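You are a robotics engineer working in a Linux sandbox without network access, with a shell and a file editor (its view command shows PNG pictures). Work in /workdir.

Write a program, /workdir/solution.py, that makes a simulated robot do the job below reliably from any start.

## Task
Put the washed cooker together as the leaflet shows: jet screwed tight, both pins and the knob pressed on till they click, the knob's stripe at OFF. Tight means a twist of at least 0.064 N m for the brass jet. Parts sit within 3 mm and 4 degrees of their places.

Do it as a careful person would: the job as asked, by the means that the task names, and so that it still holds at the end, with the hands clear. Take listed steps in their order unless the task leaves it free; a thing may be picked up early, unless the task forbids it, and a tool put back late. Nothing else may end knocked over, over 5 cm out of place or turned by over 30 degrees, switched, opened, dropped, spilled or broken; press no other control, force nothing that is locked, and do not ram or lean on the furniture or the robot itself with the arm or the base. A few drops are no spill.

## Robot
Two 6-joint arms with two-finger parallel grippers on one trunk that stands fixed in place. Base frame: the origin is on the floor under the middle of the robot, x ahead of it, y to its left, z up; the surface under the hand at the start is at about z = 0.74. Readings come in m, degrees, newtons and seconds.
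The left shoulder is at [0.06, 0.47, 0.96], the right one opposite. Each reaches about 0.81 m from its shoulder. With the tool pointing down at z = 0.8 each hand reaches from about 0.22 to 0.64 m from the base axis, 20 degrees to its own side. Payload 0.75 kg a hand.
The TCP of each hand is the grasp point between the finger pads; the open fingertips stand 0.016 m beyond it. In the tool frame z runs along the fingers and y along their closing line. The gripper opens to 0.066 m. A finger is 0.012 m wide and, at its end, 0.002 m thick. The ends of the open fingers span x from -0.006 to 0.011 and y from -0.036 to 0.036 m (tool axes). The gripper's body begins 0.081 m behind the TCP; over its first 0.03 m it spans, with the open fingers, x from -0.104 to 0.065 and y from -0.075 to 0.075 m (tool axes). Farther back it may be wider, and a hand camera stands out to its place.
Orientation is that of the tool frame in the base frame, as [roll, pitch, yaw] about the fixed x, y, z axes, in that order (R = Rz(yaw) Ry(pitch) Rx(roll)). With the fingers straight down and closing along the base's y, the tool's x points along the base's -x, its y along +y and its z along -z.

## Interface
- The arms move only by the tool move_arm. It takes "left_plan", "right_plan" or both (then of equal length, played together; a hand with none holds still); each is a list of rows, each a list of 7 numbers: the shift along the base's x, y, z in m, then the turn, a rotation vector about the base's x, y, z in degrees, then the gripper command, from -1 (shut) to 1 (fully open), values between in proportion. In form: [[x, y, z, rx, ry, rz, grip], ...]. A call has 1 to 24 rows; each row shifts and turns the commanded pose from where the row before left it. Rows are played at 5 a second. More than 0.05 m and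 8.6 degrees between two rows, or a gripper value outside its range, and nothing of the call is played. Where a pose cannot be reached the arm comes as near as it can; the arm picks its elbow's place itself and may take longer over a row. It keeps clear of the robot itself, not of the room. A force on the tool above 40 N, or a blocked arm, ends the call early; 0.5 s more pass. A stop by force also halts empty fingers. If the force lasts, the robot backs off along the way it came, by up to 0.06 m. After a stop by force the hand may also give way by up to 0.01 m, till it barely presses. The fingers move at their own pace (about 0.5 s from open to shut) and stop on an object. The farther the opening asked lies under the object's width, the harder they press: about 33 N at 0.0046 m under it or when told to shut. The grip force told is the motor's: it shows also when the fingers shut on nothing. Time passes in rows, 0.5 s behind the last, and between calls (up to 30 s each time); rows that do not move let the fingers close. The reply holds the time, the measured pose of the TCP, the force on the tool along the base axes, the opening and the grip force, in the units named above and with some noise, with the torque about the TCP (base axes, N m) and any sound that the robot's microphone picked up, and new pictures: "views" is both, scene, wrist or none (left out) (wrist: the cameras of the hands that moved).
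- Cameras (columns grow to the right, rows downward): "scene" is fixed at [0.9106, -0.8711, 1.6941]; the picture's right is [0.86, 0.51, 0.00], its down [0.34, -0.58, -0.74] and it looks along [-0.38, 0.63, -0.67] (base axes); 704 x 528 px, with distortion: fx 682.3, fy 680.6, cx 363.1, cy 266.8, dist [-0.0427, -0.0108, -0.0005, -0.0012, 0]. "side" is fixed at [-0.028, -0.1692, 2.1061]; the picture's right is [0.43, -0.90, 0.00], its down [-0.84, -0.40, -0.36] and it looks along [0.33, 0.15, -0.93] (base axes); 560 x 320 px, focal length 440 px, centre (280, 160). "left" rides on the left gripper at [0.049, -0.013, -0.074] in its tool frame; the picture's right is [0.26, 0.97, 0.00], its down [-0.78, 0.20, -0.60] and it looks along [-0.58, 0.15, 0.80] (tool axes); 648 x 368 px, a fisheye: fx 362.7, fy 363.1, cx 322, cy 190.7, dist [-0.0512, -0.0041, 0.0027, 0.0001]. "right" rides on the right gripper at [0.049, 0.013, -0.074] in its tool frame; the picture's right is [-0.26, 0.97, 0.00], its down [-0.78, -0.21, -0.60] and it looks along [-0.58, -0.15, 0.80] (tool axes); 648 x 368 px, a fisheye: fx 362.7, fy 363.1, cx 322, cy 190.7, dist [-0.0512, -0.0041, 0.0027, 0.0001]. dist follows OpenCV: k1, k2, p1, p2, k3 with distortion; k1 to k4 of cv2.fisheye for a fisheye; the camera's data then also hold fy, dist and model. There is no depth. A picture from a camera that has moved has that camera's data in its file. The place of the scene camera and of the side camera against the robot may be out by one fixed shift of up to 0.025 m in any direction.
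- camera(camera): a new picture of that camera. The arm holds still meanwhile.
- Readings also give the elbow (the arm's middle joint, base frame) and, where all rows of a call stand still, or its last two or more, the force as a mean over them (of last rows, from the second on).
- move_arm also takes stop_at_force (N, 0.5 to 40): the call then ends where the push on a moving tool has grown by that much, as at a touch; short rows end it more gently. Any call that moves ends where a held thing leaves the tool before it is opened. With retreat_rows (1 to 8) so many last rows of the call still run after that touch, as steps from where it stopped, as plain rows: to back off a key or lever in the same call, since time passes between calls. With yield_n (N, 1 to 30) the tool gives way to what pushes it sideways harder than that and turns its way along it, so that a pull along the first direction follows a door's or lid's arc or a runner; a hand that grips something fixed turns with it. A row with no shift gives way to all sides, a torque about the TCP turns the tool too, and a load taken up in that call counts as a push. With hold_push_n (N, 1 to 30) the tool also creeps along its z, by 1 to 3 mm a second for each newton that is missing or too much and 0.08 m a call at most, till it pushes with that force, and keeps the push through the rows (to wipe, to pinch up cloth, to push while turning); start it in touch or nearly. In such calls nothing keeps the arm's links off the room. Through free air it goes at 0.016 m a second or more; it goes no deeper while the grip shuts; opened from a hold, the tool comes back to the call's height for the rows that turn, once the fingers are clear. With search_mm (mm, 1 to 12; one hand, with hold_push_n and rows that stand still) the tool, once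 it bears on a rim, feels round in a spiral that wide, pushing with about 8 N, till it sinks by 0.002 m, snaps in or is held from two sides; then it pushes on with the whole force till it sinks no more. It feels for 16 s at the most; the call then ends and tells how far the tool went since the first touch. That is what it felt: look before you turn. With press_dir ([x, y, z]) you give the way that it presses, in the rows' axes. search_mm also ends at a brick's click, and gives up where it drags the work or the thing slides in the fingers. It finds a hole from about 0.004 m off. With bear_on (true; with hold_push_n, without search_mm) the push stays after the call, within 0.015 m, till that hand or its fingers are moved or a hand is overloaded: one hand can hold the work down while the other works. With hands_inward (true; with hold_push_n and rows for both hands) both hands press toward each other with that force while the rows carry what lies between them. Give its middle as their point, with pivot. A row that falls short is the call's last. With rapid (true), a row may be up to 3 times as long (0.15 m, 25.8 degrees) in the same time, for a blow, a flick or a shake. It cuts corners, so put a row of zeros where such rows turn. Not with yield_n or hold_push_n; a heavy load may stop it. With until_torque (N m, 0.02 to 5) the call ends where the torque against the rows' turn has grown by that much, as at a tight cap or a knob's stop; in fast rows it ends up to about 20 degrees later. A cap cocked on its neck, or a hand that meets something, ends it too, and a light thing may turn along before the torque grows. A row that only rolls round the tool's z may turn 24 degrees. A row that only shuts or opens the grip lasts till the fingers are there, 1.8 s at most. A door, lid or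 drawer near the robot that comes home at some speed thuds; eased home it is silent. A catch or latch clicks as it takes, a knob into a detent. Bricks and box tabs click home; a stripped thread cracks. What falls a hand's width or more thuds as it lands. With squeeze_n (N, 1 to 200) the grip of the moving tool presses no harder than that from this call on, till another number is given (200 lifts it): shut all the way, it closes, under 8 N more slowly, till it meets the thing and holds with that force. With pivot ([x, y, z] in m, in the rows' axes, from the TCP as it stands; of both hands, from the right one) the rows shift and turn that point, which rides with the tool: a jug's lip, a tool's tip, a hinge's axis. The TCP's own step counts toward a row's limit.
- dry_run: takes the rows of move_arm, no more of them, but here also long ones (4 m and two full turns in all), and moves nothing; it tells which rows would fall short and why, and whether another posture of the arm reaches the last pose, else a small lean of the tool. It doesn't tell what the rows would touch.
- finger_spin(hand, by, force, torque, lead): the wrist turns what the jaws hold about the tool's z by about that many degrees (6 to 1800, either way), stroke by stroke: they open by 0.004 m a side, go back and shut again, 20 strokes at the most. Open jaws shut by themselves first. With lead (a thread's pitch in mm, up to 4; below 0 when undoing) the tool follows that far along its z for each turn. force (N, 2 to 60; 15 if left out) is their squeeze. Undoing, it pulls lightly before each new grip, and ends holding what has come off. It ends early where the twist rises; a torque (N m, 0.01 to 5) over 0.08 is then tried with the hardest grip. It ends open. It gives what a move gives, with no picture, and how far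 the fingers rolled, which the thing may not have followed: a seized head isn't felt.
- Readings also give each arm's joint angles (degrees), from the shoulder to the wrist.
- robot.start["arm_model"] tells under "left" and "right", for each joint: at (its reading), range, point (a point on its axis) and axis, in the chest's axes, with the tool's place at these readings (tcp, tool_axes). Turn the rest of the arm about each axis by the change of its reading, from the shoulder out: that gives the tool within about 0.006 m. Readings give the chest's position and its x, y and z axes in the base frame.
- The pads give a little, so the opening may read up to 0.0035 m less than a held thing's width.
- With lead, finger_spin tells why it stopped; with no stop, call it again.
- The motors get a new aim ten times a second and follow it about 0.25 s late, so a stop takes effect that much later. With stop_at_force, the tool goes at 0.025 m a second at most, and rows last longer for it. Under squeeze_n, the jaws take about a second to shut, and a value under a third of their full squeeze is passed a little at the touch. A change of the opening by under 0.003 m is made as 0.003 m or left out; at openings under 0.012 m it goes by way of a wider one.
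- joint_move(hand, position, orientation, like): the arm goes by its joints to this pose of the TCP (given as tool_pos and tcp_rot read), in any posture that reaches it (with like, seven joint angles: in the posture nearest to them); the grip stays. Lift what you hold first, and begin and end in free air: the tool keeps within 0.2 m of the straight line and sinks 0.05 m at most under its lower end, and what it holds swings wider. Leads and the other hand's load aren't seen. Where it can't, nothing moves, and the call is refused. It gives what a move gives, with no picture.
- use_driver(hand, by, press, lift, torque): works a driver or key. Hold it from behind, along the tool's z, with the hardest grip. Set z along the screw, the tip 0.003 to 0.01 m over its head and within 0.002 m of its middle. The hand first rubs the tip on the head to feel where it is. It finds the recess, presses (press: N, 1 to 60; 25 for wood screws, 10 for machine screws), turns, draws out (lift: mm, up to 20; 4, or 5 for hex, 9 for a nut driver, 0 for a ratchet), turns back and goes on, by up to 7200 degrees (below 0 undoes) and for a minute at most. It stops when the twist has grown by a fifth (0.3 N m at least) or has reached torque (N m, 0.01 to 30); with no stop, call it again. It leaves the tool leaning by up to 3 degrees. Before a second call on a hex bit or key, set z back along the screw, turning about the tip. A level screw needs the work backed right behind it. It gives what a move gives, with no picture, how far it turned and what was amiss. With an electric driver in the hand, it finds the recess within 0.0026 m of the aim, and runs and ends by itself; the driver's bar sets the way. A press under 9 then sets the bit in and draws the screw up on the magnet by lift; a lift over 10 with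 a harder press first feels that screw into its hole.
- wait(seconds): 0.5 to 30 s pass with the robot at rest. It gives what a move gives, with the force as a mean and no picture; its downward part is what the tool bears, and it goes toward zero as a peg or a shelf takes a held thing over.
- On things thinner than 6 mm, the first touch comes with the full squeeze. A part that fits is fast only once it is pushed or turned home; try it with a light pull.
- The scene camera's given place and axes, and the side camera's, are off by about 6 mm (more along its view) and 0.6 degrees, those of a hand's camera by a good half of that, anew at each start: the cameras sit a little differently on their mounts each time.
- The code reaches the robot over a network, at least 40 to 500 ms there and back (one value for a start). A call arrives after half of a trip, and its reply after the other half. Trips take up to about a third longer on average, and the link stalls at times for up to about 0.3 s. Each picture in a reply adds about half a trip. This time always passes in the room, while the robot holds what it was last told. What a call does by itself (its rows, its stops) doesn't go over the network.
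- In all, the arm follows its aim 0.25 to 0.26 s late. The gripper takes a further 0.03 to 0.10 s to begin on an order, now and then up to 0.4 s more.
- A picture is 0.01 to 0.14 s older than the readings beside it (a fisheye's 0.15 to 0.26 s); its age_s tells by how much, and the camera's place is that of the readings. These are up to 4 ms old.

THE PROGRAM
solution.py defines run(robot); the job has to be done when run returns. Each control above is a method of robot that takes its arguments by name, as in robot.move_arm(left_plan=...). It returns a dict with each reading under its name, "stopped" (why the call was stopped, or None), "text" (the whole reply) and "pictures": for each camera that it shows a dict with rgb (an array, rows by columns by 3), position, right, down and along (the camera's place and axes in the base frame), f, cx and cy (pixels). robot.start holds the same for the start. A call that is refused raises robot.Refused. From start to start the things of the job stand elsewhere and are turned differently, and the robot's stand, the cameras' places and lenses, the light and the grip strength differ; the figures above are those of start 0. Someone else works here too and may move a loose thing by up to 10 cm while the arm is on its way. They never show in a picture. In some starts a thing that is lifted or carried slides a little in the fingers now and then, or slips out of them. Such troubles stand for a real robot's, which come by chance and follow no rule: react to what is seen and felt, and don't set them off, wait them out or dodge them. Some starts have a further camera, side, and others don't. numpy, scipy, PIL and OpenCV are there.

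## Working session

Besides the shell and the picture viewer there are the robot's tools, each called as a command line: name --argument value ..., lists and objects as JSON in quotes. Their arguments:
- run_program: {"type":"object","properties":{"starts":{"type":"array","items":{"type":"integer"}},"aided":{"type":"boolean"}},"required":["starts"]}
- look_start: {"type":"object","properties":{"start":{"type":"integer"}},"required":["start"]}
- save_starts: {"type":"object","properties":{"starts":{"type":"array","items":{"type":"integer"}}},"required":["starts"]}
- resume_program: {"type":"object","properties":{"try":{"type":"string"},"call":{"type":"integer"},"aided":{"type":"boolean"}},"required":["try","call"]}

Start 0 reads:
t: 0.0
left_tool_pos: [0.347, 0.2339, 1.0419]
left_tcp_rot: [179.3, -0.9, 179.9]
left_contact_force: [1.0, -0.3, -0.3]
left_torque: [-0.02, -0.02, 0.06]
left_opening: 0.0659
left_finger_force: 0.0
left_joint angles: [39.4, 3.2, 0.0, 89.6, 0.0, 88.4, 39.3]
left_elbow: [0.1191, 0.422, 1.256]
right_tool_pos: [0.3469, -0.0561, 1.0146]
right_tcp_rot: [-178.9, -0.9, -179.5]
right_contact_force: [0.3, -1.3, 0.1]
right_torque: [0.01, -0.02, 0.0]
right_opening: 0.0659
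right_finger_force: 0.1
right_joint angles: [55.2, 32.2, 0.0, 51.7, 0.1, 97.5, 54.7]
right_elbow: [0.1801, -0.2969, 1.1821]
chest position: [0.0001, -0.0, 0.9602]
chest axes: [[1.0, 0.0, 0.0], [0.0, 1.0, 0.0], [0.0, 0.0, 1.0]]
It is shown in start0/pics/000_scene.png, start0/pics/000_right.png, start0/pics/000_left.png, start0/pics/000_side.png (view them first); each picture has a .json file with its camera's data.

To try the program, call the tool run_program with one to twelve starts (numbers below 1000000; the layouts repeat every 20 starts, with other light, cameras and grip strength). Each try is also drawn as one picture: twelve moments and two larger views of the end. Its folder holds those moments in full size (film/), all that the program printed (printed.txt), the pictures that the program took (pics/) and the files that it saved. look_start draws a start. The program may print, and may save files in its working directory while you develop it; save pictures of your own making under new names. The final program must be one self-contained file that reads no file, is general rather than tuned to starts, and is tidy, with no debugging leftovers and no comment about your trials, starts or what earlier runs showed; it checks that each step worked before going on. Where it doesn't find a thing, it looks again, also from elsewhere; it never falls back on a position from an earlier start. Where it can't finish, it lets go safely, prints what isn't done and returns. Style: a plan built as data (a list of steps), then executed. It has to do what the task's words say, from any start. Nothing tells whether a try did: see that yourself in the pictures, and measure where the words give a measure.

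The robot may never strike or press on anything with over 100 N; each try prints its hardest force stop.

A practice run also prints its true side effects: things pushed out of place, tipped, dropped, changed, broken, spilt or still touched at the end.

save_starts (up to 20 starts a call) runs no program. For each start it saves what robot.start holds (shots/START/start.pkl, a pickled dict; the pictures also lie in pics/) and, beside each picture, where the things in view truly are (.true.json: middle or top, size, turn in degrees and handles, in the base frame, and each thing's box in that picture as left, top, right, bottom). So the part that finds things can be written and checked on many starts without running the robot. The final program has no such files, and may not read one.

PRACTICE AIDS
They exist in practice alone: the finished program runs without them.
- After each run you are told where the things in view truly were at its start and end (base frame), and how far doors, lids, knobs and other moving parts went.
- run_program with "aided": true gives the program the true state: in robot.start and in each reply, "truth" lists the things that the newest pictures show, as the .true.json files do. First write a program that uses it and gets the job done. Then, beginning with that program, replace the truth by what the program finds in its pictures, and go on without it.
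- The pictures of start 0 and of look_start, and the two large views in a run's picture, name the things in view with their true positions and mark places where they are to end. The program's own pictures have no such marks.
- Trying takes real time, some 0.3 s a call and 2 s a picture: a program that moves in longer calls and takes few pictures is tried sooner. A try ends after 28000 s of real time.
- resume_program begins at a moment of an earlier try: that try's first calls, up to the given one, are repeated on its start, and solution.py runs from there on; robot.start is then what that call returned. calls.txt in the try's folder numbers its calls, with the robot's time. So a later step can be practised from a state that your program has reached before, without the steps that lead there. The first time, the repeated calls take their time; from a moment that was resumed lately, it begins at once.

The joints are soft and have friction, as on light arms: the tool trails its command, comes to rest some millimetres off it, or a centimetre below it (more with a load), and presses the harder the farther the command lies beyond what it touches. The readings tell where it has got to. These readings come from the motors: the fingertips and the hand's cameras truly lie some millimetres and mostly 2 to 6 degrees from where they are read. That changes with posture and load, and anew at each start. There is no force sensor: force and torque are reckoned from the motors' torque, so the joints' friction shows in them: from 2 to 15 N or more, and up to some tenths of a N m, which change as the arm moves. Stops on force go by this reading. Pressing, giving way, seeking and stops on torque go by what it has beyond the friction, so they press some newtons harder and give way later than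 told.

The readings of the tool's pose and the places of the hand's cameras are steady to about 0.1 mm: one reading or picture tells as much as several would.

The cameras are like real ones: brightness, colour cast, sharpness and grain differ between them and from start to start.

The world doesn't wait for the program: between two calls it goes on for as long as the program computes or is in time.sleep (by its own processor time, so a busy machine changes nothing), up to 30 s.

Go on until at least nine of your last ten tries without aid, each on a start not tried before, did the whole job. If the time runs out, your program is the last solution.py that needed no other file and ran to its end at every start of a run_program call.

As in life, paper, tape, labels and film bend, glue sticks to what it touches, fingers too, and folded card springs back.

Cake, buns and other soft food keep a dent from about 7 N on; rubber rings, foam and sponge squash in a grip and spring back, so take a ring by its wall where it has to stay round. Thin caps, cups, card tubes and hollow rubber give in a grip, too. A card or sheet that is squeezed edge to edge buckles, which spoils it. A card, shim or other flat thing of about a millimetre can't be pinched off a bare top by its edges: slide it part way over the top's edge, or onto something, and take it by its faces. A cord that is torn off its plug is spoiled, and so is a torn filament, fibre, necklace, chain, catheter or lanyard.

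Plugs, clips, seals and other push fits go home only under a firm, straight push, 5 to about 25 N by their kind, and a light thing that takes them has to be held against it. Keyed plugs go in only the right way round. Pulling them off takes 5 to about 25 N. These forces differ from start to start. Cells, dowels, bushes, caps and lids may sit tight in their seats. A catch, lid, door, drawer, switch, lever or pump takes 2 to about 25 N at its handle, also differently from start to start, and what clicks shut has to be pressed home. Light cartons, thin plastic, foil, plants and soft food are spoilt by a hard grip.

```bash
cd /workdir; ls -laR . | head -60; for f in start0/pics/*.json; do echo $f; cat $f; echo; done; nproc; python3 -c "import cv2, scipy, numpy; print(cv2.__version__, scipy.__version__, numpy.__version__)"
```

```text
.:
total 16
drwxr-xr-x  4 agent agent 4096 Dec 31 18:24 .
drwxr-xr-x 22 root  root  4096 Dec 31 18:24 ..
drwxr-xr-x  2 agent agent 4096 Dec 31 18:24 pics
drwxr-xr-x  3 agent agent 4096 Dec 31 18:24 start0

./pics:
total 8
drwxr-xr-x 2 agent agent 4096 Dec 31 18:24 .
drwxr-xr-x 4 agent agent 4096 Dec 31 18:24 ..

./start0:
total 12
drwxr-xr-x 3 agent agent 4096 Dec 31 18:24 .
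drwxr-xr-x 4 agent agent 4096 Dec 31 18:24 ..
drwxr-xr-x 2 agent agent 4096 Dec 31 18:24 pics

./start0/pics:
total 1516
drwxr-xr-x 2 agent agent   4096 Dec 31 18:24 .
drwxr-xr-x 3 agent agent   4096 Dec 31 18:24 ..
-rw-r--r-- 1 agent agent    274 Jan  1  1970 000_left.json
-rw-r--r-- 1 agent agent 328105 Jan  1  1970 000_left.png
-rw-r--r-- 1 agent agent    277 Jan  1  1970 000_right.json
-rw-r--r-- 1 agent agent 375873 Jan  1  1970 000_right.png
-rw-r--r-- 1 agent agent    278 Jan  1  1970 000_scene.json
-rw-r--r-- 1 agent agent 530209 Jan  1  1970 000_scene.png
-rw-r--r-- 1 agent agent    198 Jan  1  1970 000_side.json
-rw-r--r-- 1 agent agent 284559 Jan  1  1970 000_side.png
start0/pics/000_left.json
{"position": [0.2997, 0.2211, 1.1171], "right": [-0.2543, 0.967, 0.0146], "down": [0.7853, 0.1977, 0.5867], "along": [0.5644, 0.1606, -0.8097], "f": 362.7, "cx": 322.0, "cy": 190.7, "fy": 363.1, "dist": [-0.0512, -0.0041, 0.0027, 0.0001], "model": "fisheye", "age_s": 0.225}
start0/pics/000_right.json
{"position": [0.2992, -0.0426, 1.0881], "right": [0.2478, 0.9685, -0.0237], "down": [0.7859, -0.1867, 0.5894], "along": [0.5665, -0.1647, -0.8074], "f": 362.7, "cx": 322.0, "cy": 190.7, "fy": 363.1, "dist": [-0.0512, -0.0041, 0.0027, 0.0001], "model": "fisheye", "age_s": 0.23}
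start0/pics/000_scene.json
{"position": [0.9106, -0.8711, 1.6941], "right": [0.8598, 0.5107, 0.0], "down": [0.3446, -0.5802, -0.738], "along": [-0.3769, 0.6346, -0.6748], "f": 682.3, "cx": 363.1, "cy": 266.8, "fy": 680.6, "dist": [-0.0427, -0.0108, -0.0005, -0.0012, 0], "model": "radial", "age_s": 0.067}
start0/pics/000_side.json
{"position": [-0.028, -0.1692, 2.1061], "right": [0.428, -0.9038, 0.0], "down": [-0.8426, -0.3991, -0.3616], "along": [0.3268, 0.1548, -0.9323], "f": 439.6, "cx": 280.0, "cy": 160.0, "age_s": 0.097}
2
4.12.0 1.16.1 2.3.5
```

View /workdir/start0/pics/000_scene.png

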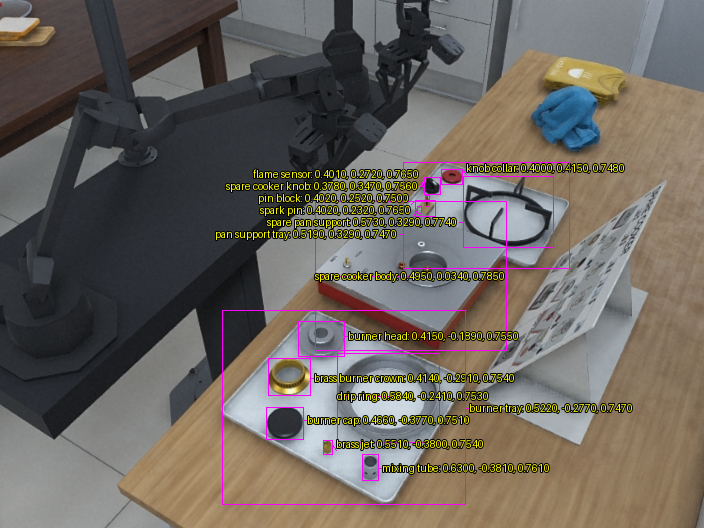

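View /workdir/start0/pics/000_right.png

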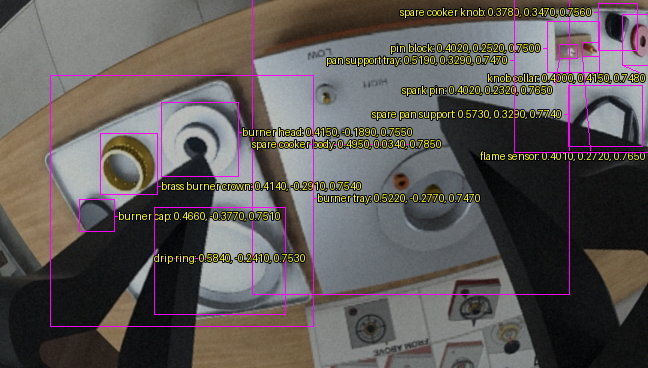

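View /workdir/start0/pics/000_left.png

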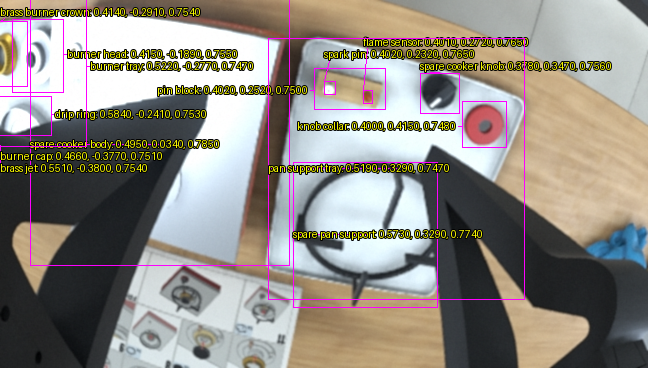

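View /workdir/start0/pics/000_side.png

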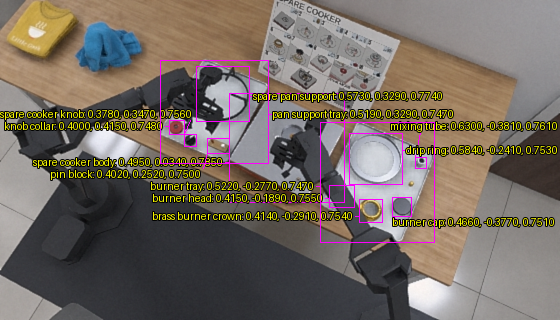

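save_starts --starts '[0,1,2,3,4,5,6,7,8,9,10,11,12,13,14,15,16,17,18,19]'

```text
shots/0: start.pkl, pics/000_scene.true.json, pics/000_right.true.json, pics/000_left.true.json, pics/000_side.true.json
shots/1: start.pkl, pics/000_scene.true.json, pics/000_right.true.json, pics/000_left.true.json, pics/000_side.true.json
shots/2: start.pkl, pics/000_scene.true.json, pics/000_right.true.json, pics/000_left.true.json, pics/000_side.true.json
shots/3: start.pkl, pics/000_scene.true.json, pics/000_right.true.json, pics/000_left.true.json, pics/000_side.true.json
shots/4: start.pkl, pics/000_scene.true.json, pics/000_right.true.json, pics/000_left.true.json, pics/000_side.true.json
shots/5: start.pkl, pics/000_scene.true.json, pics/000_right.true.json, pics/000_left.true.json, pics/000_side.true.json
shots/6: start.pkl, pics/000_scene.true.json, pics/000_right.true.json, pics/000_left.true.json, pics/000_side.true.json
shots/7: start.pkl, pics/000_scene.true.json, pics/000_right.true.json, pics/000_left.true.json, pics/000_side.true.json
shots/8: start.pkl, pics/000_scene.true.json, pics/000_right.true.json, pics/000_left.true.json, pics/000_side.true.json
shots/9: start.pkl, pics/000_scene.true.json, pics/000_right.true.json, pics/000_left.true.json, pics/000_side.true.json
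shots/10: start.pkl, pics/000_scene.true.json, pics/000_right.true.json, pics/000_left.true.json, pics/000_side.true.json
shots/11: start.pkl, pics/000_scene.true.json, pics/000_right.true.json, pics/000_left.true.json, pics/000_side.true.json
shots/12: start.pkl, pics/000_scene.true.json, pics/000_right.true.json, pics/000_left.true.json, pics/000_side.true.json
shots/13: start.pkl, pics/000_scene.true.json, pics/000_right.true.json, pics/000_left.true.json, pics/000_side.true.json
shots/14: start.pkl, pics/000_scene.true.json, pics/000_right.true.json, pics/000_left.true.json, pics/000_side.true.json
shots/15: start.pkl, pics/000_scene.true.json, pics/000_right.true.json, pics/000_left.true.json, pics/000_side.true.json
shots/16: start.pkl, pics/000_scene.true.json, pics/000_right.true.json, pics/000_left.true.json, pics/000_side.true.json
shots/17: start.pkl, pics/000_scene.true.json, pics/000_right.true.json, pics/000_left.true.json, pics/000_side.true.json
shots/18: start.pkl, pics/000_scene.true.json, pics/000_right.true.json, pics/000_left.true.json, pics/000_side.true.json
shots/19: start.pkl, pics/000_scene.true.json, pics/000_right.true.json, pics/000_left.true.json, pics/000_side.true.json
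```

look_start --start 1

```text
t: 0.0
left_tool_pos: [0.3443, 0.2385, 1.0912]
left_tcp_rot: [179.3, -0.9, -180.0]
left_contact_force: [-0.3, 1.3, 0.4]
left_torque: [-0.01, -0.01, -0.03]
left_opening: 0.066
left_finger_force: 0.1
left_joint angles: [39.1, 2.5, 0.0, 81.0, 0.1, 97.6, 39.0]
left_elbow: [0.1161, 0.4239, 1.2571]
right_tool_pos: [0.2853, -0.0371, 1.01]
right_tcp_rot: [-178.9, -0.6, -179.7]
right_contact_force: [-0.4, 0.0, -0.4]
right_torque: [-0.04, -0.01, 0.01]
right_opening: 0.066
right_finger_force: 0.1
right_joint angles: [62.5, 27.8, 0.0, 59.8, 0.1, 93.6, 62.1]
right_elbow: [0.1491, -0.299, 1.1969]
chest position: [0.0002, 0.0001, 0.9598]
chest axes: [[1.0, 0.0004, 0.0], [-0.0004, 1.0, 0.0], [0.0, 0.0, 1.0]]
pictures: runs/002_start1/pics/000_scene.png, runs/002_start1/pics/000_right.png, runs/002_start1/pics/000_left.png, runs/002_start1/pics/000_side.png
```

```bash
cd /workdir; ls shots/0 shots/0/pics; cat shots/0/pics/000_scene.true.json; python3 -c "
import pickle
d=pickle.load(open('shots/0/start.pkl','rb'))
for k,v in d.items():
    if k=='pictures':
        for c,p in v.items(): print(c,{a:(b.shape if a=='rgb' else b) for a,b in p.items()})
    else: print(k,repr(v))
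"
```

```text
shots/0:
pics
start.pkl

shots/0/pics:
000_left.json
000_left.png
000_left.true.json
000_right.json
000_right.png
000_right.true.json
000_scene.json
000_scene.png
000_scene.true.json
000_side.json
000_side.png
000_side.true.json
{"time_s": 0.0, "things": [{"name": "spare cooker body", "centre": [0.495, 0.034, 0.785], "size": [0.276, 0.294, 0.09], "yaw": -93.0, "tilt": 0, "foot_top_z": [0.74, 0.829], "box": [315, 201, 506, 350]}, {"name": "mixing tube", "centre": [0.63, -0.381, 0.761], "size": [0.025, 0.025, 0.034], "yaw": -91.0, "tilt": 0, "foot_top_z": [0.744, 0.778], "box": [362, 454, 378, 480]}, {"name": "burner head", "centre": [0.415, -0.189, 0.755], "size": [0.084, 0.084, 0.023], "yaw": -91.0, "tilt": 0, "foot_top_z": [0.744, 0.767], "box": [298, 321, 344, 356]}, {"name": "brass burner crown", "centre": [0.414, -0.291, 0.754], "size": [0.074, 0.074, 0.021], "yaw": -91.0, "tilt": 0, "foot_top_z": [0.744, 0.765], "box": [268, 358, 310, 395]}, {"name": "burner cap", "centre": [0.466, -0.377, 0.751], "size": [0.059, 0.059, 0.015], "yaw": -91.0, "tilt": 0, "foot_top_z": [0.744, 0.759], "box": [266, 407, 303, 439]}, {"name": "drip ring", "centre": [0.584, -0.241, 0.753], "size": [0.174, 0.174, 0.018], "yaw": -91.0, "tilt": 0, "foot_top_z": [0.744, 0.762], "box": [337, 353, 439, 442]}, {"name": "spare pan support", "centre": [0.573, 0.329, 0.774], "size": [0.198, 0.198, 0.06], "yaw": -89.0, "tilt": 0, "foot_top_z": [0.744, 0.804], "box": [463, 176, 553, 247]}, {"name": "knob collar", "centre": [0.4, 0.415, 0.748], "size": [0.05, 0.05, 0.009], "yaw": -89.0, "tilt": 0, "foot_top_z": [0.744, 0.753], "box": [441, 169, 462, 184]}, {"name": "brass jet", "centre": [0.551, -0.38, 0.754], "size": [0.015, 0.015, 0.02], "yaw": 89.0, "tilt": 0, "foot_top_z": [0.744, 0.764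], "box": [323, 440, 332, 454]}, {"name": "spare cooker knob", "centre": [0.378, 0.347, 0.756], "size": [0.038, 0.038, 0.025], "yaw": -121.0, "tilt": 0, "foot_top_z": [0.744, 0.769], "box": [424, 177, 440, 194]}, {"name": "spark pin", "centre": [0.402, 0.232, 0.765], "size": [0.01, 0.01, 0.032], "yaw": 91.0, "tilt": 0, "foot_top_z": [0.749, 0.781], "box": [417, 206, 421, 213]}, {"name": "flame sensor", "centre": [0.401, 0.272, 0.765], "size": [0.009, 0.009, 0.032], "yaw": 91.0, "tilt": 0, "foot_top_z": [0.749, 0.781], "box": [425, 195, 429, 206]}, {"name": "pin block", "centre": [0.402, 0.252, 0.75], "size": [0.068, 0.028, 0.012], "yaw": -89.0, "tilt": 0, "foot_top_z": [0.744, 0.756], "box": [415, 200, 435, 216]}, {"name": "pan support tray", "centre": [0.519, 0.329, 0.747], "size": [0.26, 0.33, 0.014], "yaw": -89.0, "tilt": 0, "foot_top_z": [0.74, 0.754], "box": [403, 162, 569, 268]}, {"name": "burner tray", "centre": [0.522, -0.277, 0.747], "size": [0.28, 0.33, 0.014], "yaw": -91.0, "tilt": 0, "foot_top_z": [0.74, 0.754], "box": [222, 310, 465, 504]}]}stopped None
text 't: 0.0\nleft_tool_pos: [0.347, 0.2339, 1.0419]\nleft_tcp_rot: [179.3, -0.9, 179.9]\nleft_contact_force: [1.0, -0.3, -0.3]\nleft_torque: [-0.02, -0.02, 0.06]\nleft_opening: 0.0659\nleft_finger_force: 0.0\nleft_joint angles: [39.4, 3.2, 0.0, 89.6, 0.0, 88.4, 39.3]\nleft_elbow: [0.1191, 0.422, 1.256]\nright_tool_pos: [0.3469, -0.0561, 1.0146]\nright_tcp_rot: [-178.9, -0.9, -179.5]\nright_contact_force: [0.3, -1.3, 0.1]\nright_torque: [0.01, -0.02, 0.0]\nright_opening: 0.0659\nright_finger_force: 0.1\nright_joint angles: [55.2, 32.2, 0.0, 51.7, 0.1, 97.5, 54.7]\nright_elbow: [0.1801, -0.2969, 1.1821]\nchest position: [0.0001, -0.0, 0.9602]\nchest axes: [[1.0, 0.0, 0.0], [0.0, 1.0, 0.0], [0.0, 0.0, 1.0]]'
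t 0.0
left_tool_pos [0.347, 0.2339, 1.0419]
left_tcp_rot [179.3, -0.9, 179.9]
left_contact_force [1.0, -0.3, -0.3]
left_torque [-0.02, -0.02, 0.06]
left_opening 0.0659
left_finger_force 0.0
left_joint angles [39.4, 3.2, 0.0, 89.6, 0.0, 88.4, 39.3]
left_elbow [0.1191, 0.422, 1.256]
right_tool_pos [0.3469, -0.0561, 1.0146]
right_tcp_rot [-178.9, -0.9, -179.5]
right_contact_force [0.3, -1.3, 0.1]
right_torque [0.01, -0.02, 0.0]
right_opening 0.0659
right_finger_force 0.1
right_joint angles [55.2, 32.2, 0.0, 51.7, 0.1, 97.5, 54.7]
right_elbow [0.1801, -0.2969, 1.1821]
chest position [0.0001, -0.0, 0.9602]
chest axes [[1.0, 0.0, 0.0], [0.0, 1.0, 0.0], [0.0, 0.0, 1.0]]
scene {'position': array([ 0.9106, -0.8711,  1.6941]), 'right': array([0.8598, 0.5107, 0.    ]), 'down': array([ 0.3446, -0.5802, -0.738 ]), 'along': array([-0.3769,  0.6346, -0.6748]), 'f': 682.3, 'cx': 363.1, 'cy': 266.8, 'fy': 680.6, 'dist': array([-0.0427, -0.0108, -0.0005, -0.0012,  0.    ]), 'model': 'radial', 'age_s': 0.067, 'rgb': (528, 704, 3)}
right {'position': array([ 0.2992, -0.0426,  1.0881]), 'right': array([ 0.2478,  0.9685, -0.0237]), 'down': array([ 0.7859, -0.1867,  0.5894]), 'along': array([ 0.5665, -0.1647, -0.8074]), 'f': 362.7, 'cx': 322.0, 'cy': 190.7, 'fy': 363.1, 'dist': array([-0.0512, -0.0041,  0.0027,  0.0001]), 'model': 'fisheye', 'age_s': 0.23, 'rgb': (368, 648, 3)}
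left {'position': array([0.2997, 0.2211, 1.1171]), 'right': array([-0.2543,  0.967 ,  0.0146]), 'down': array([0.7853, 0.1977, 0.5867]), 'along': array([ 0.5644,  0.1606, -0.8097]), 'f': 362.7, 'cx': 322.0, 'cy': 190.7, 'fy': 363.1, 'dist': array([-0.0512, -0.0041,  0.0027,  0.0001]), 'model': 'fisheye', 'age_s': 0.225, 'rgb': (368, 648, 3)}
side {'position': array([-0.028 , -0.1692,  2.1061]), 'right': array([ 0.428 , -0.9038,  0.    ]), 'down': array([-0.8426, -0.3991, -0.3616]), 'along': array([ 0.3268,  0.1548, -0.9323]), 'f': 439.6, 'cx': 280.0, 'cy': 160.0, 'age_s': 0.097, 'rgb': (320, 560, 3)}
arm_model {'left': {'at': [39.42, 3.2, 0.0, 89.58, 0.04, 88.41, 39.25], 'range': [[-175.0, 175.0], [-104.0, 70.0], [0.0, 0.0], [2.0, 178.0], [-175.0, 175.0], [-105.0, 126.0], [-175.0, 175.0]], 'point': [[0.06, 0.47, -0.048], [0.06, 0.47, 0.0], [0.06, 0.47, 0.0], [0.1189, 0.4216, 0.2962], [0.2732, 0.2947, 0.2865], [0.3504, 0.2313, 0.2817], [0.3486, 0.2326, 0.1769]], 'axis': [[0.0, 0.0, -1.0], [0.635, 0.7725, 0.0], [0.0, 0.0, 0.0], [0.635, 0.7725, 0.0], [-0.7716, 0.6343, 0.0485], [0.635, 0.7725, -0.0007], [0.0165, -0.0126, 0.9998]], 'slides': [False, False, False, False, False, False, False], 'tcp': [0.3471, 0.2338, 0.0819], 'tool_axes': [[-0.9999, 0.002, 0.0157], [0.0022, 0.9999, 0.0126], [-0.0157, 0.0126, -0.9998]]}, 'right': {'at': [55.22, 32.19, 0.0, 51.67, 0.11, 97.55, 54.72], 'range': [[-175.0, 175.0], [-104.0, 70.0], [0.0, 0.0], [2.0, 178.0], [-175.0, 175.0], [-105.0, 126.0], [-175.0, 175.0]], 'point': [[0.06, -0.47, -0.0481], [0.06, -0.47, 0.0], [0.06, -0.47, 0.0], [0.1799, -0.2973, 0.2222], [0.2933, -0.134, 0.2436], [0.35, -0.0523, 0.2543], [0.3484, -0.0543, 0.1496]], 'axis': [[0.0, 0.0, 1.0], [-0.8214, 0.5704, 0.0], [0.0, 0.0, 0.0], [-0.8214, 0.5704, 0.0], [0.5671, 0.8167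, 0.1071], [-0.8215, 0.5702, 0.002], [-0.0155, -0.019, -0.9997]], 'slides': [False, False, False, False, False, False, False], 'tcp': [0.347, -0.0561, 0.0546], 'tool_axes': [[-0.9999, -0.008, 0.0149], [-0.0083, 0.9998, -0.0188], [-0.0147, -0.019, -0.9997]]}}
```

View /workdir/runs/002_start1/pics/000_scene.png

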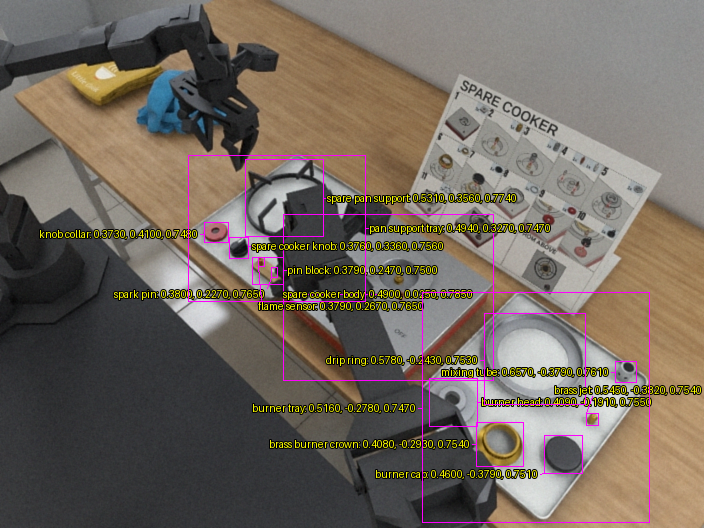

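```bash
cd /workdir; mkdir -p dev tmp; cat > dev/sheet.py <<'E'
import pickle,cv2,numpy as np,json
for cam in ['scene','right','left']:
    ims=[]
    for s in range(20):
        d=pickle.load(open(f'shots/{s}/start.pkl','rb'))
        im=d['pictures'][cam]['rgb'].copy()
        cv2.putText(im,str(s),(5,30),0,1,(255,0,0),2)
        ims.append(cv2.resize(im,None,fx=.6,fy=.6,interpolation=cv2.INTER_AREA))
    g=np.vstack([np.hstack(ims[i*4:i*4+4]) for i in range(5)])
    cv2.imwrite(f'tmp/sheet_{cam}.png',g[...,::-1])
for s in range(20):
    d=pickle.load(open(f'shots/{s}/start.pkl','rb'))
    T={}
    for c in d['pictures']:
        for t in json.load(open(f'shots/{s}/pics/000_{c}.true.json'))['things']: T[t['name']]=t
    print(s,list(d['pictures']),d['pictures']['scene']['position'],d['left_tool_pos'],d['right_tool_pos'],d['chest position'])
    for n,t in sorted(T.items()): print('    ',n,t['centre'],t['size'],t['yaw'],t['foot_top_z'])
E
python3 dev/sheet.py > tmp/layouts.txt; head -70 tmp/layouts.txt; grep -v '^  ' tmp/layouts.txt
```

```text
0 ['scene', 'right', 'left', 'side'] [ 0.9106 -0.8711  1.6941] [0.347, 0.2339, 1.0419] [0.3469, -0.0561, 1.0146] [0.0001, -0.0, 0.9602]
     brass burner crown [0.414, -0.291, 0.754] [0.074, 0.074, 0.021] -91.0 [0.744, 0.765]
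     brass jet [0.551, -0.38, 0.754] [0.015, 0.015, 0.02] 89.0 [0.744, 0.764]
     burner cap [0.466, -0.377, 0.751] [0.059, 0.059, 0.015] -91.0 [0.744, 0.759]
     burner head [0.415, -0.189, 0.755] [0.084, 0.084, 0.023] -91.0 [0.744, 0.767]
     burner tray [0.522, -0.277, 0.747] [0.28, 0.33, 0.014] -91.0 [0.74, 0.754]
     drip ring [0.584, -0.241, 0.753] [0.174, 0.174, 0.018] -91.0 [0.744, 0.762]
     flame sensor [0.401, 0.272, 0.765] [0.009, 0.009, 0.032] 91.0 [0.749, 0.781]
     knob collar [0.4, 0.415, 0.748] [0.05, 0.05, 0.009] -89.0 [0.744, 0.753]
     mixing tube [0.63, -0.381, 0.761] [0.025, 0.025, 0.034] -91.0 [0.744, 0.778]
     pan support tray [0.519, 0.329, 0.747] [0.26, 0.33, 0.014] -89.0 [0.74, 0.754]
     pin block [0.402, 0.252, 0.75] [0.068, 0.028, 0.012] -89.0 [0.744, 0.756]
     spare cooker body [0.495, 0.034, 0.785] [0.276, 0.294, 0.09] -93.0 [0.74, 0.829]
     spare cooker knob [0.378, 0.347, 0.756] [0.038, 0.038, 0.025] -121.0 [0.744, 0.769]
     spare pan support [0.573, 0.329, 0.774] [0.198, 0.198, 0.06] -89.0 [0.744, 0.804]
     spark pin [0.402, 0.232, 0.765] [0.01, 0.01, 0.032] 91.0 [0.749, 0.781]
1 ['scene', 'right', 'left', 'side'] [-0.0098 -0.3986  1.6689] [0.3443, 0.2385, 1.0912] [0.2853, -0.0371, 1.01] [0.0002, 0.0001, 0.9598]
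     brass burner crown [0.408, -0.293, 0.754] [0.074, 0.074, 0.021] -91.0 [0.744, 0.765]
     brass jet [0.545, -0.382, 0.754] [0.015, 0.015, 0.02] 89.0 [0.744, 0.764]
     burner cap [0.46, -0.379, 0.751] [0.059, 0.059, 0.015] -91.0 [0.744, 0.759]
     burner head [0.409, -0.191, 0.755] [0.084, 0.084, 0.023] -91.0 [0.744, 0.767]
     burner tray [0.516, -0.278, 0.747] [0.28, 0.33, 0.014] -91.0 [0.74, 0.754]
     drip ring [0.578, -0.243, 0.753] [0.174, 0.174, 0.018] -91.0 [0.744, 0.762]
     flame sensor [0.379, 0.267, 0.765] [0.009, 0.009, 0.032] 92.0 [0.749, 0.781]
     knob collar [0.373, 0.41, 0.748] [0.05, 0.05, 0.009] -88.0 [0.744, 0.753]
     mixing tube [0.657, -0.379, 0.761] [0.025, 0.025, 0.034] 32.0 [0.744, 0.778]
     pan support tray [0.494, 0.327, 0.747] [0.26, 0.33, 0.014] -88.0 [0.74, 0.754]
     pin block [0.379, 0.247, 0.75] [0.068, 0.028, 0.012] -88.0 [0.744, 0.756]
     spare cooker body [0.49, 0.025, 0.785] [0.276, 0.294, 0.09] -90.0 [0.74, 0.829]
     spare cooker knob [0.376, 0.336, 0.756] [0.038, 0.038, 0.025] -88.0 [0.744, 0.769]
     spare pan support [0.531, 0.356, 0.774] [0.198, 0.198, 0.06] 14.0 [0.744, 0.804]
     spark pin [0.38, 0.227, 0.765] [0.01, 0.01, 0.032] 92.0 [0.749, 0.781]
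2 ['scene', 'right', 'left', 'side'] [-0.2254  0.5143  1.3973] [0.2688, 0.1087, 1.0625] [0.3141, -0.1619, 1.0319] [-0.0002, 0.0001, 0.9599]
     brass burner crown [0.3, -0.395, 0.754] [0.074, 0.074, 0.021] -89.0 [0.744, 0.765]
     brass jet [0.44, -0.48, 0.754] [0.015, 0.015, 0.02] 91.0 [0.744, 0.764]
     burner cap [0.355, -0.48, 0.751] [0.059, 0.059, 0.015] -89.0 [0.744, 0.759]
     burner head [0.299, -0.293, 0.755] [0.084, 0.084, 0.023] -89.0 [0.744, 0.767]
     burner tray [0.408, -0.378, 0.747] [0.28, 0.33, 0.014] -89.0 [0.74, 0.754]
     cooker leaflet [0.704, -0.139, 0.873] [0.42, 0.193, 0.265] -85.0 [0.74, 1.005]
     drip ring [0.47, -0.341, 0.753] [0.174, 0.174, 0.018] -89.0 [0.744, 0.762]
     flame sensor [0.285, 0.184, 0.765] [0.009, 0.009, 0.032] 91.0 [0.749, 0.781]
     knob collar [0.283, 0.327, 0.748] [0.05, 0.05, 0.009] -89.0 [0.744, 0.753]
     mixing tube [0.52, -0.479, 0.761] [0.025, 0.025, 0.034] -89.0 [0.744, 0.778]
     pan support tray [0.402, 0.24, 0.747] [0.26, 0.33, 0.014] -89.0 [0.74, 0.754]
     pin block [0.285, 0.164, 0.75] [0.068, 0.028, 0.012] -89.0 [0.744, 0.756]
     spare cooker body [0.41, -0.058, 0.785] [0.276, 0.294, 0.09] -90.0 [0.74, 0.829]
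     spare cooker knob [0.284, 0.253, 0.756] [0.038, 0.038, 0.025] -89.0 [0.744, 0.769]
     spare pan support [0.446, 0.259, 0.774] [0.198, 0.198, 0.06] 165.0 [0.744, 0.804]
     spark pin [0.286, 0.144, 0.765] [0.01, 0.01, 0.032] 91.0 [0.749, 0.781]
3 ['scene', 'right', 'left', 'side'] [-0.2755 -0.7428  1.7606] [0.3678, 0.1991, 1.0092] [0.3378, -0.0985, 0.9835] [-0.0, 0.0001, 0.9601]
     brass burner crown [0.34, -0.359, 0.754] [0.074, 0.074, 0.021] -88.0 [0.744, 0.765]
     brass jet [0.481, -0.441, 0.754] [0.015, 0.015, 0.02] 92.0 [0.744, 0.764]
     burner cap [0.396, -0.442, 0.751] [0.059, 0.059, 0.015] -88.0 [0.744, 0.759]
     burner head [0.337, -0.257, 0.755] [0.084, 0.084, 0.023] -88.0 [0.744, 0.767]
     burner tray [0.448, -0.339, 0.747] [0.28, 0.33, 0.014] -88.0 [0.74, 0.754]
     drip ring [0.508, -0.301, 0.753] [0.174, 0.174, 0.018] -88.0 [0.744, 0.762]
     flame sensor [0.339, 0.218, 0.765] [0.009, 0.009, 0.032] 92.0 [0.749, 0.781]
     knob collar [0.325, 0.351, 0.748] [0.05, 0.05, 0.009] -20.0 [0.744, 0.753]
     mixing tube [0.574, -0.439, 0.761] [0.025, 0.025, 0.034] -129.0 [0.744, 0.778]
     pan support tray [0.456, 0.277, 0.747] [0.26, 0.33, 0.014] -88.0 [0.74, 0.754]
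     pin block [0.34, 0.198, 0.75] [0.068, 0.028, 0.012] -88.0 [0.744, 0.756]
     spare cooker body [0.45, -0.029, 0.785] [0.276, 0.294, 0.09] -88.0 [0.74, 0.829]
     spare cooker knob [0.337, 0.287, 0.756] [0.038, 0.038, 0.025] -88.0 [0.744, 0.769]
     spare pan support [0.498, 0.29, 0.774] [0.198, 0.198, 0.06] 12.0 [0.744, 0.804]
     spark pin [0.341, 0.178, 0.765] [0.01, 0.01, 0.032] 92.0 [0.749, 0.781]
4 ['scene', 'right', 'left', 'side'] [ 0.6873 -1.0204  1.5959] [0.3436, 0.2379, 1.0076] [0.3351, -0.1091, 0.9841] [-0.0001, 0.0, 0.9602]
     brass burner crown [0.408, -0.29, 0.754] [0.074, 0.074, 0.021] -90.0 [0.744, 0.765]
     brass jet [0.546, -0.377, 0.754] [0.015, 0.015, 0.02] 90.0 [0.744, 0.764]
     burner cap [0.461, -0.375, 0.751] [0.059, 0.059, 0.015] -90.0 [0.744, 0.759]
     burner head [0.408, -0.188, 0.755] [0.084, 0.084, 0.023] -90.0 [0.744, 0.767]
0 ['scene', 'right', 'left', 'side'] [ 0.9106 -0.8711  1.6941] [0.347, 0.2339, 1.0419] [0.3469, -0.0561, 1.0146] [0.0001, -0.0, 0.9602]
1 ['scene', 'right', 'left', 'side'] [-0.0098 -0.3986  1.6689] [0.3443, 0.2385, 1.0912] [0.2853, -0.0371, 1.01] [0.0002, 0.0001, 0.9598]
2 ['scene', 'right', 'left', 'side'] [-0.2254  0.5143  1.3973] [0.2688, 0.1087, 1.0625] [0.3141, -0.1619, 1.0319] [-0.0002, 0.0001, 0.9599]
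3 ['scene', 'right', 'left', 'side'] [-0.2755 -0.7428  1.7606] [0.3678, 0.1991, 1.0092] [0.3378, -0.0985, 0.9835] [-0.0, 0.0001, 0.9601]
4 ['scene', 'right', 'left', 'side'] [ 0.6873 -1.0204  1.5959] [0.3436, 0.2379, 1.0076] [0.3351, -0.1091, 0.9841] [-0.0001, 0.0, 0.9602]
5 ['scene', 'right', 'left', 'side'] [ 0.1437 -0.7633  1.4924] [0.3228, 0.145, 1.025] [0.343, -0.0817, 1.0094] [0.0, -0.0001, 0.9601]
6 ['scene', 'right', 'left', 'side'] [0.8205 0.2999 1.6657] [0.3522, 0.2262, 1.0545] [0.3336, -0.114, 1.0235] [0.0, 0.0, 0.9599]
7 ['scene', 'right', 'left', 'side'] [ 0.2125 -0.7841  1.4413] [0.315, 0.1617, 1.0631] [0.3376, -0.1016, 1.0382] [0.0001, -0.0001, 0.96]
8 ['scene', 'right', 'left', 'side'] [ 0.1124 -0.5886  1.6096] [0.3761, 0.1817, 0.9845] [0.3415, -0.0843, 0.9834] [-0.0, 0.0001, 0.9601]
9 ['scene', 'right', 'left', 'side'] [0.7288 0.4286 1.5877] [0.31, 0.1719, 1.0605] [0.3326, -0.1172, 1.031] [-0.0002, -0.0, 0.9599]
10 ['scene', 'right', 'left', 'side'] [ 0.0042 -0.8547  1.801 ] [0.354, 0.2229, 1.0546] [0.3418, -0.0838, 1.0091] [-0.0001, 0.0002, 0.9598]
11 ['scene', 'right', 'left', 'side'] [-0.1895 -0.6796  1.8535] [0.3552, 0.2209, 1.0705] [0.3495, -0.0366, 0.9824] [-0.0, -0.0, 0.96]
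12 ['scene', 'right', 'left', 'side'] [ 0.2364 -0.6997  1.4049] [0.3412, 0.2416, 1.0948] [0.3496, -0.0321, 0.9821] [0.0001, -0.0001, 0.9602]
13 ['scene', 'right', 'left', 'side'] [ 0.1101 -0.7213  1.5207] [0.3328, 0.12, 0.9841] [0.3205, -0.1496, 1.0526] [-0.0001, 0.0002, 0.96]
14 ['scene', 'right', 'left', 'side'] [ 0.5146 -0.7383  1.4931] [0.3022, 0.185, 1.0887] [0.3262, -0.1354, 1.0469] [-0.0, -0.0, 0.96]
15 ['scene', 'right', 'left', 'side'] [ 0.2834 -0.7726  1.3739] [0.3638, 0.3166, 1.0635] [0.2831, -0.049, 1.0465] [0.0, 0.0, 0.9598]
16 ['scene', 'right', 'left', 'side'] [ 0.0384 -0.6929  1.953 ] [0.3703, 0.2759, 1.0324] [0.3429, -0.0799, 1.0221] [-0.0001, -0.0, 0.9599]
17 ['scene', 'right', 'left', 'side'] [ 0.0528 -0.5009  1.7292] [0.3659, 0.2036, 1.0461] [0.3409, -0.0884, 0.9831] [-0.0, -0.0001, 0.96]
18 ['scene', 'right', 'left', 'side'] [ 0.8136 -0.3173  1.6709] [0.2957, 0.196, 1.1132] [0.3372, -0.1033, 1.0056] [-0.0002, -0.0001, 0.96]
19 ['scene', 'right', 'left', 'side'] [ 0.1422 -0.6551  1.4767] [0.4338, 0.3296, 1.0336] [0.3452, -0.0677, 1.0096] [-0.0001, -0.0002, 0.9602]
```

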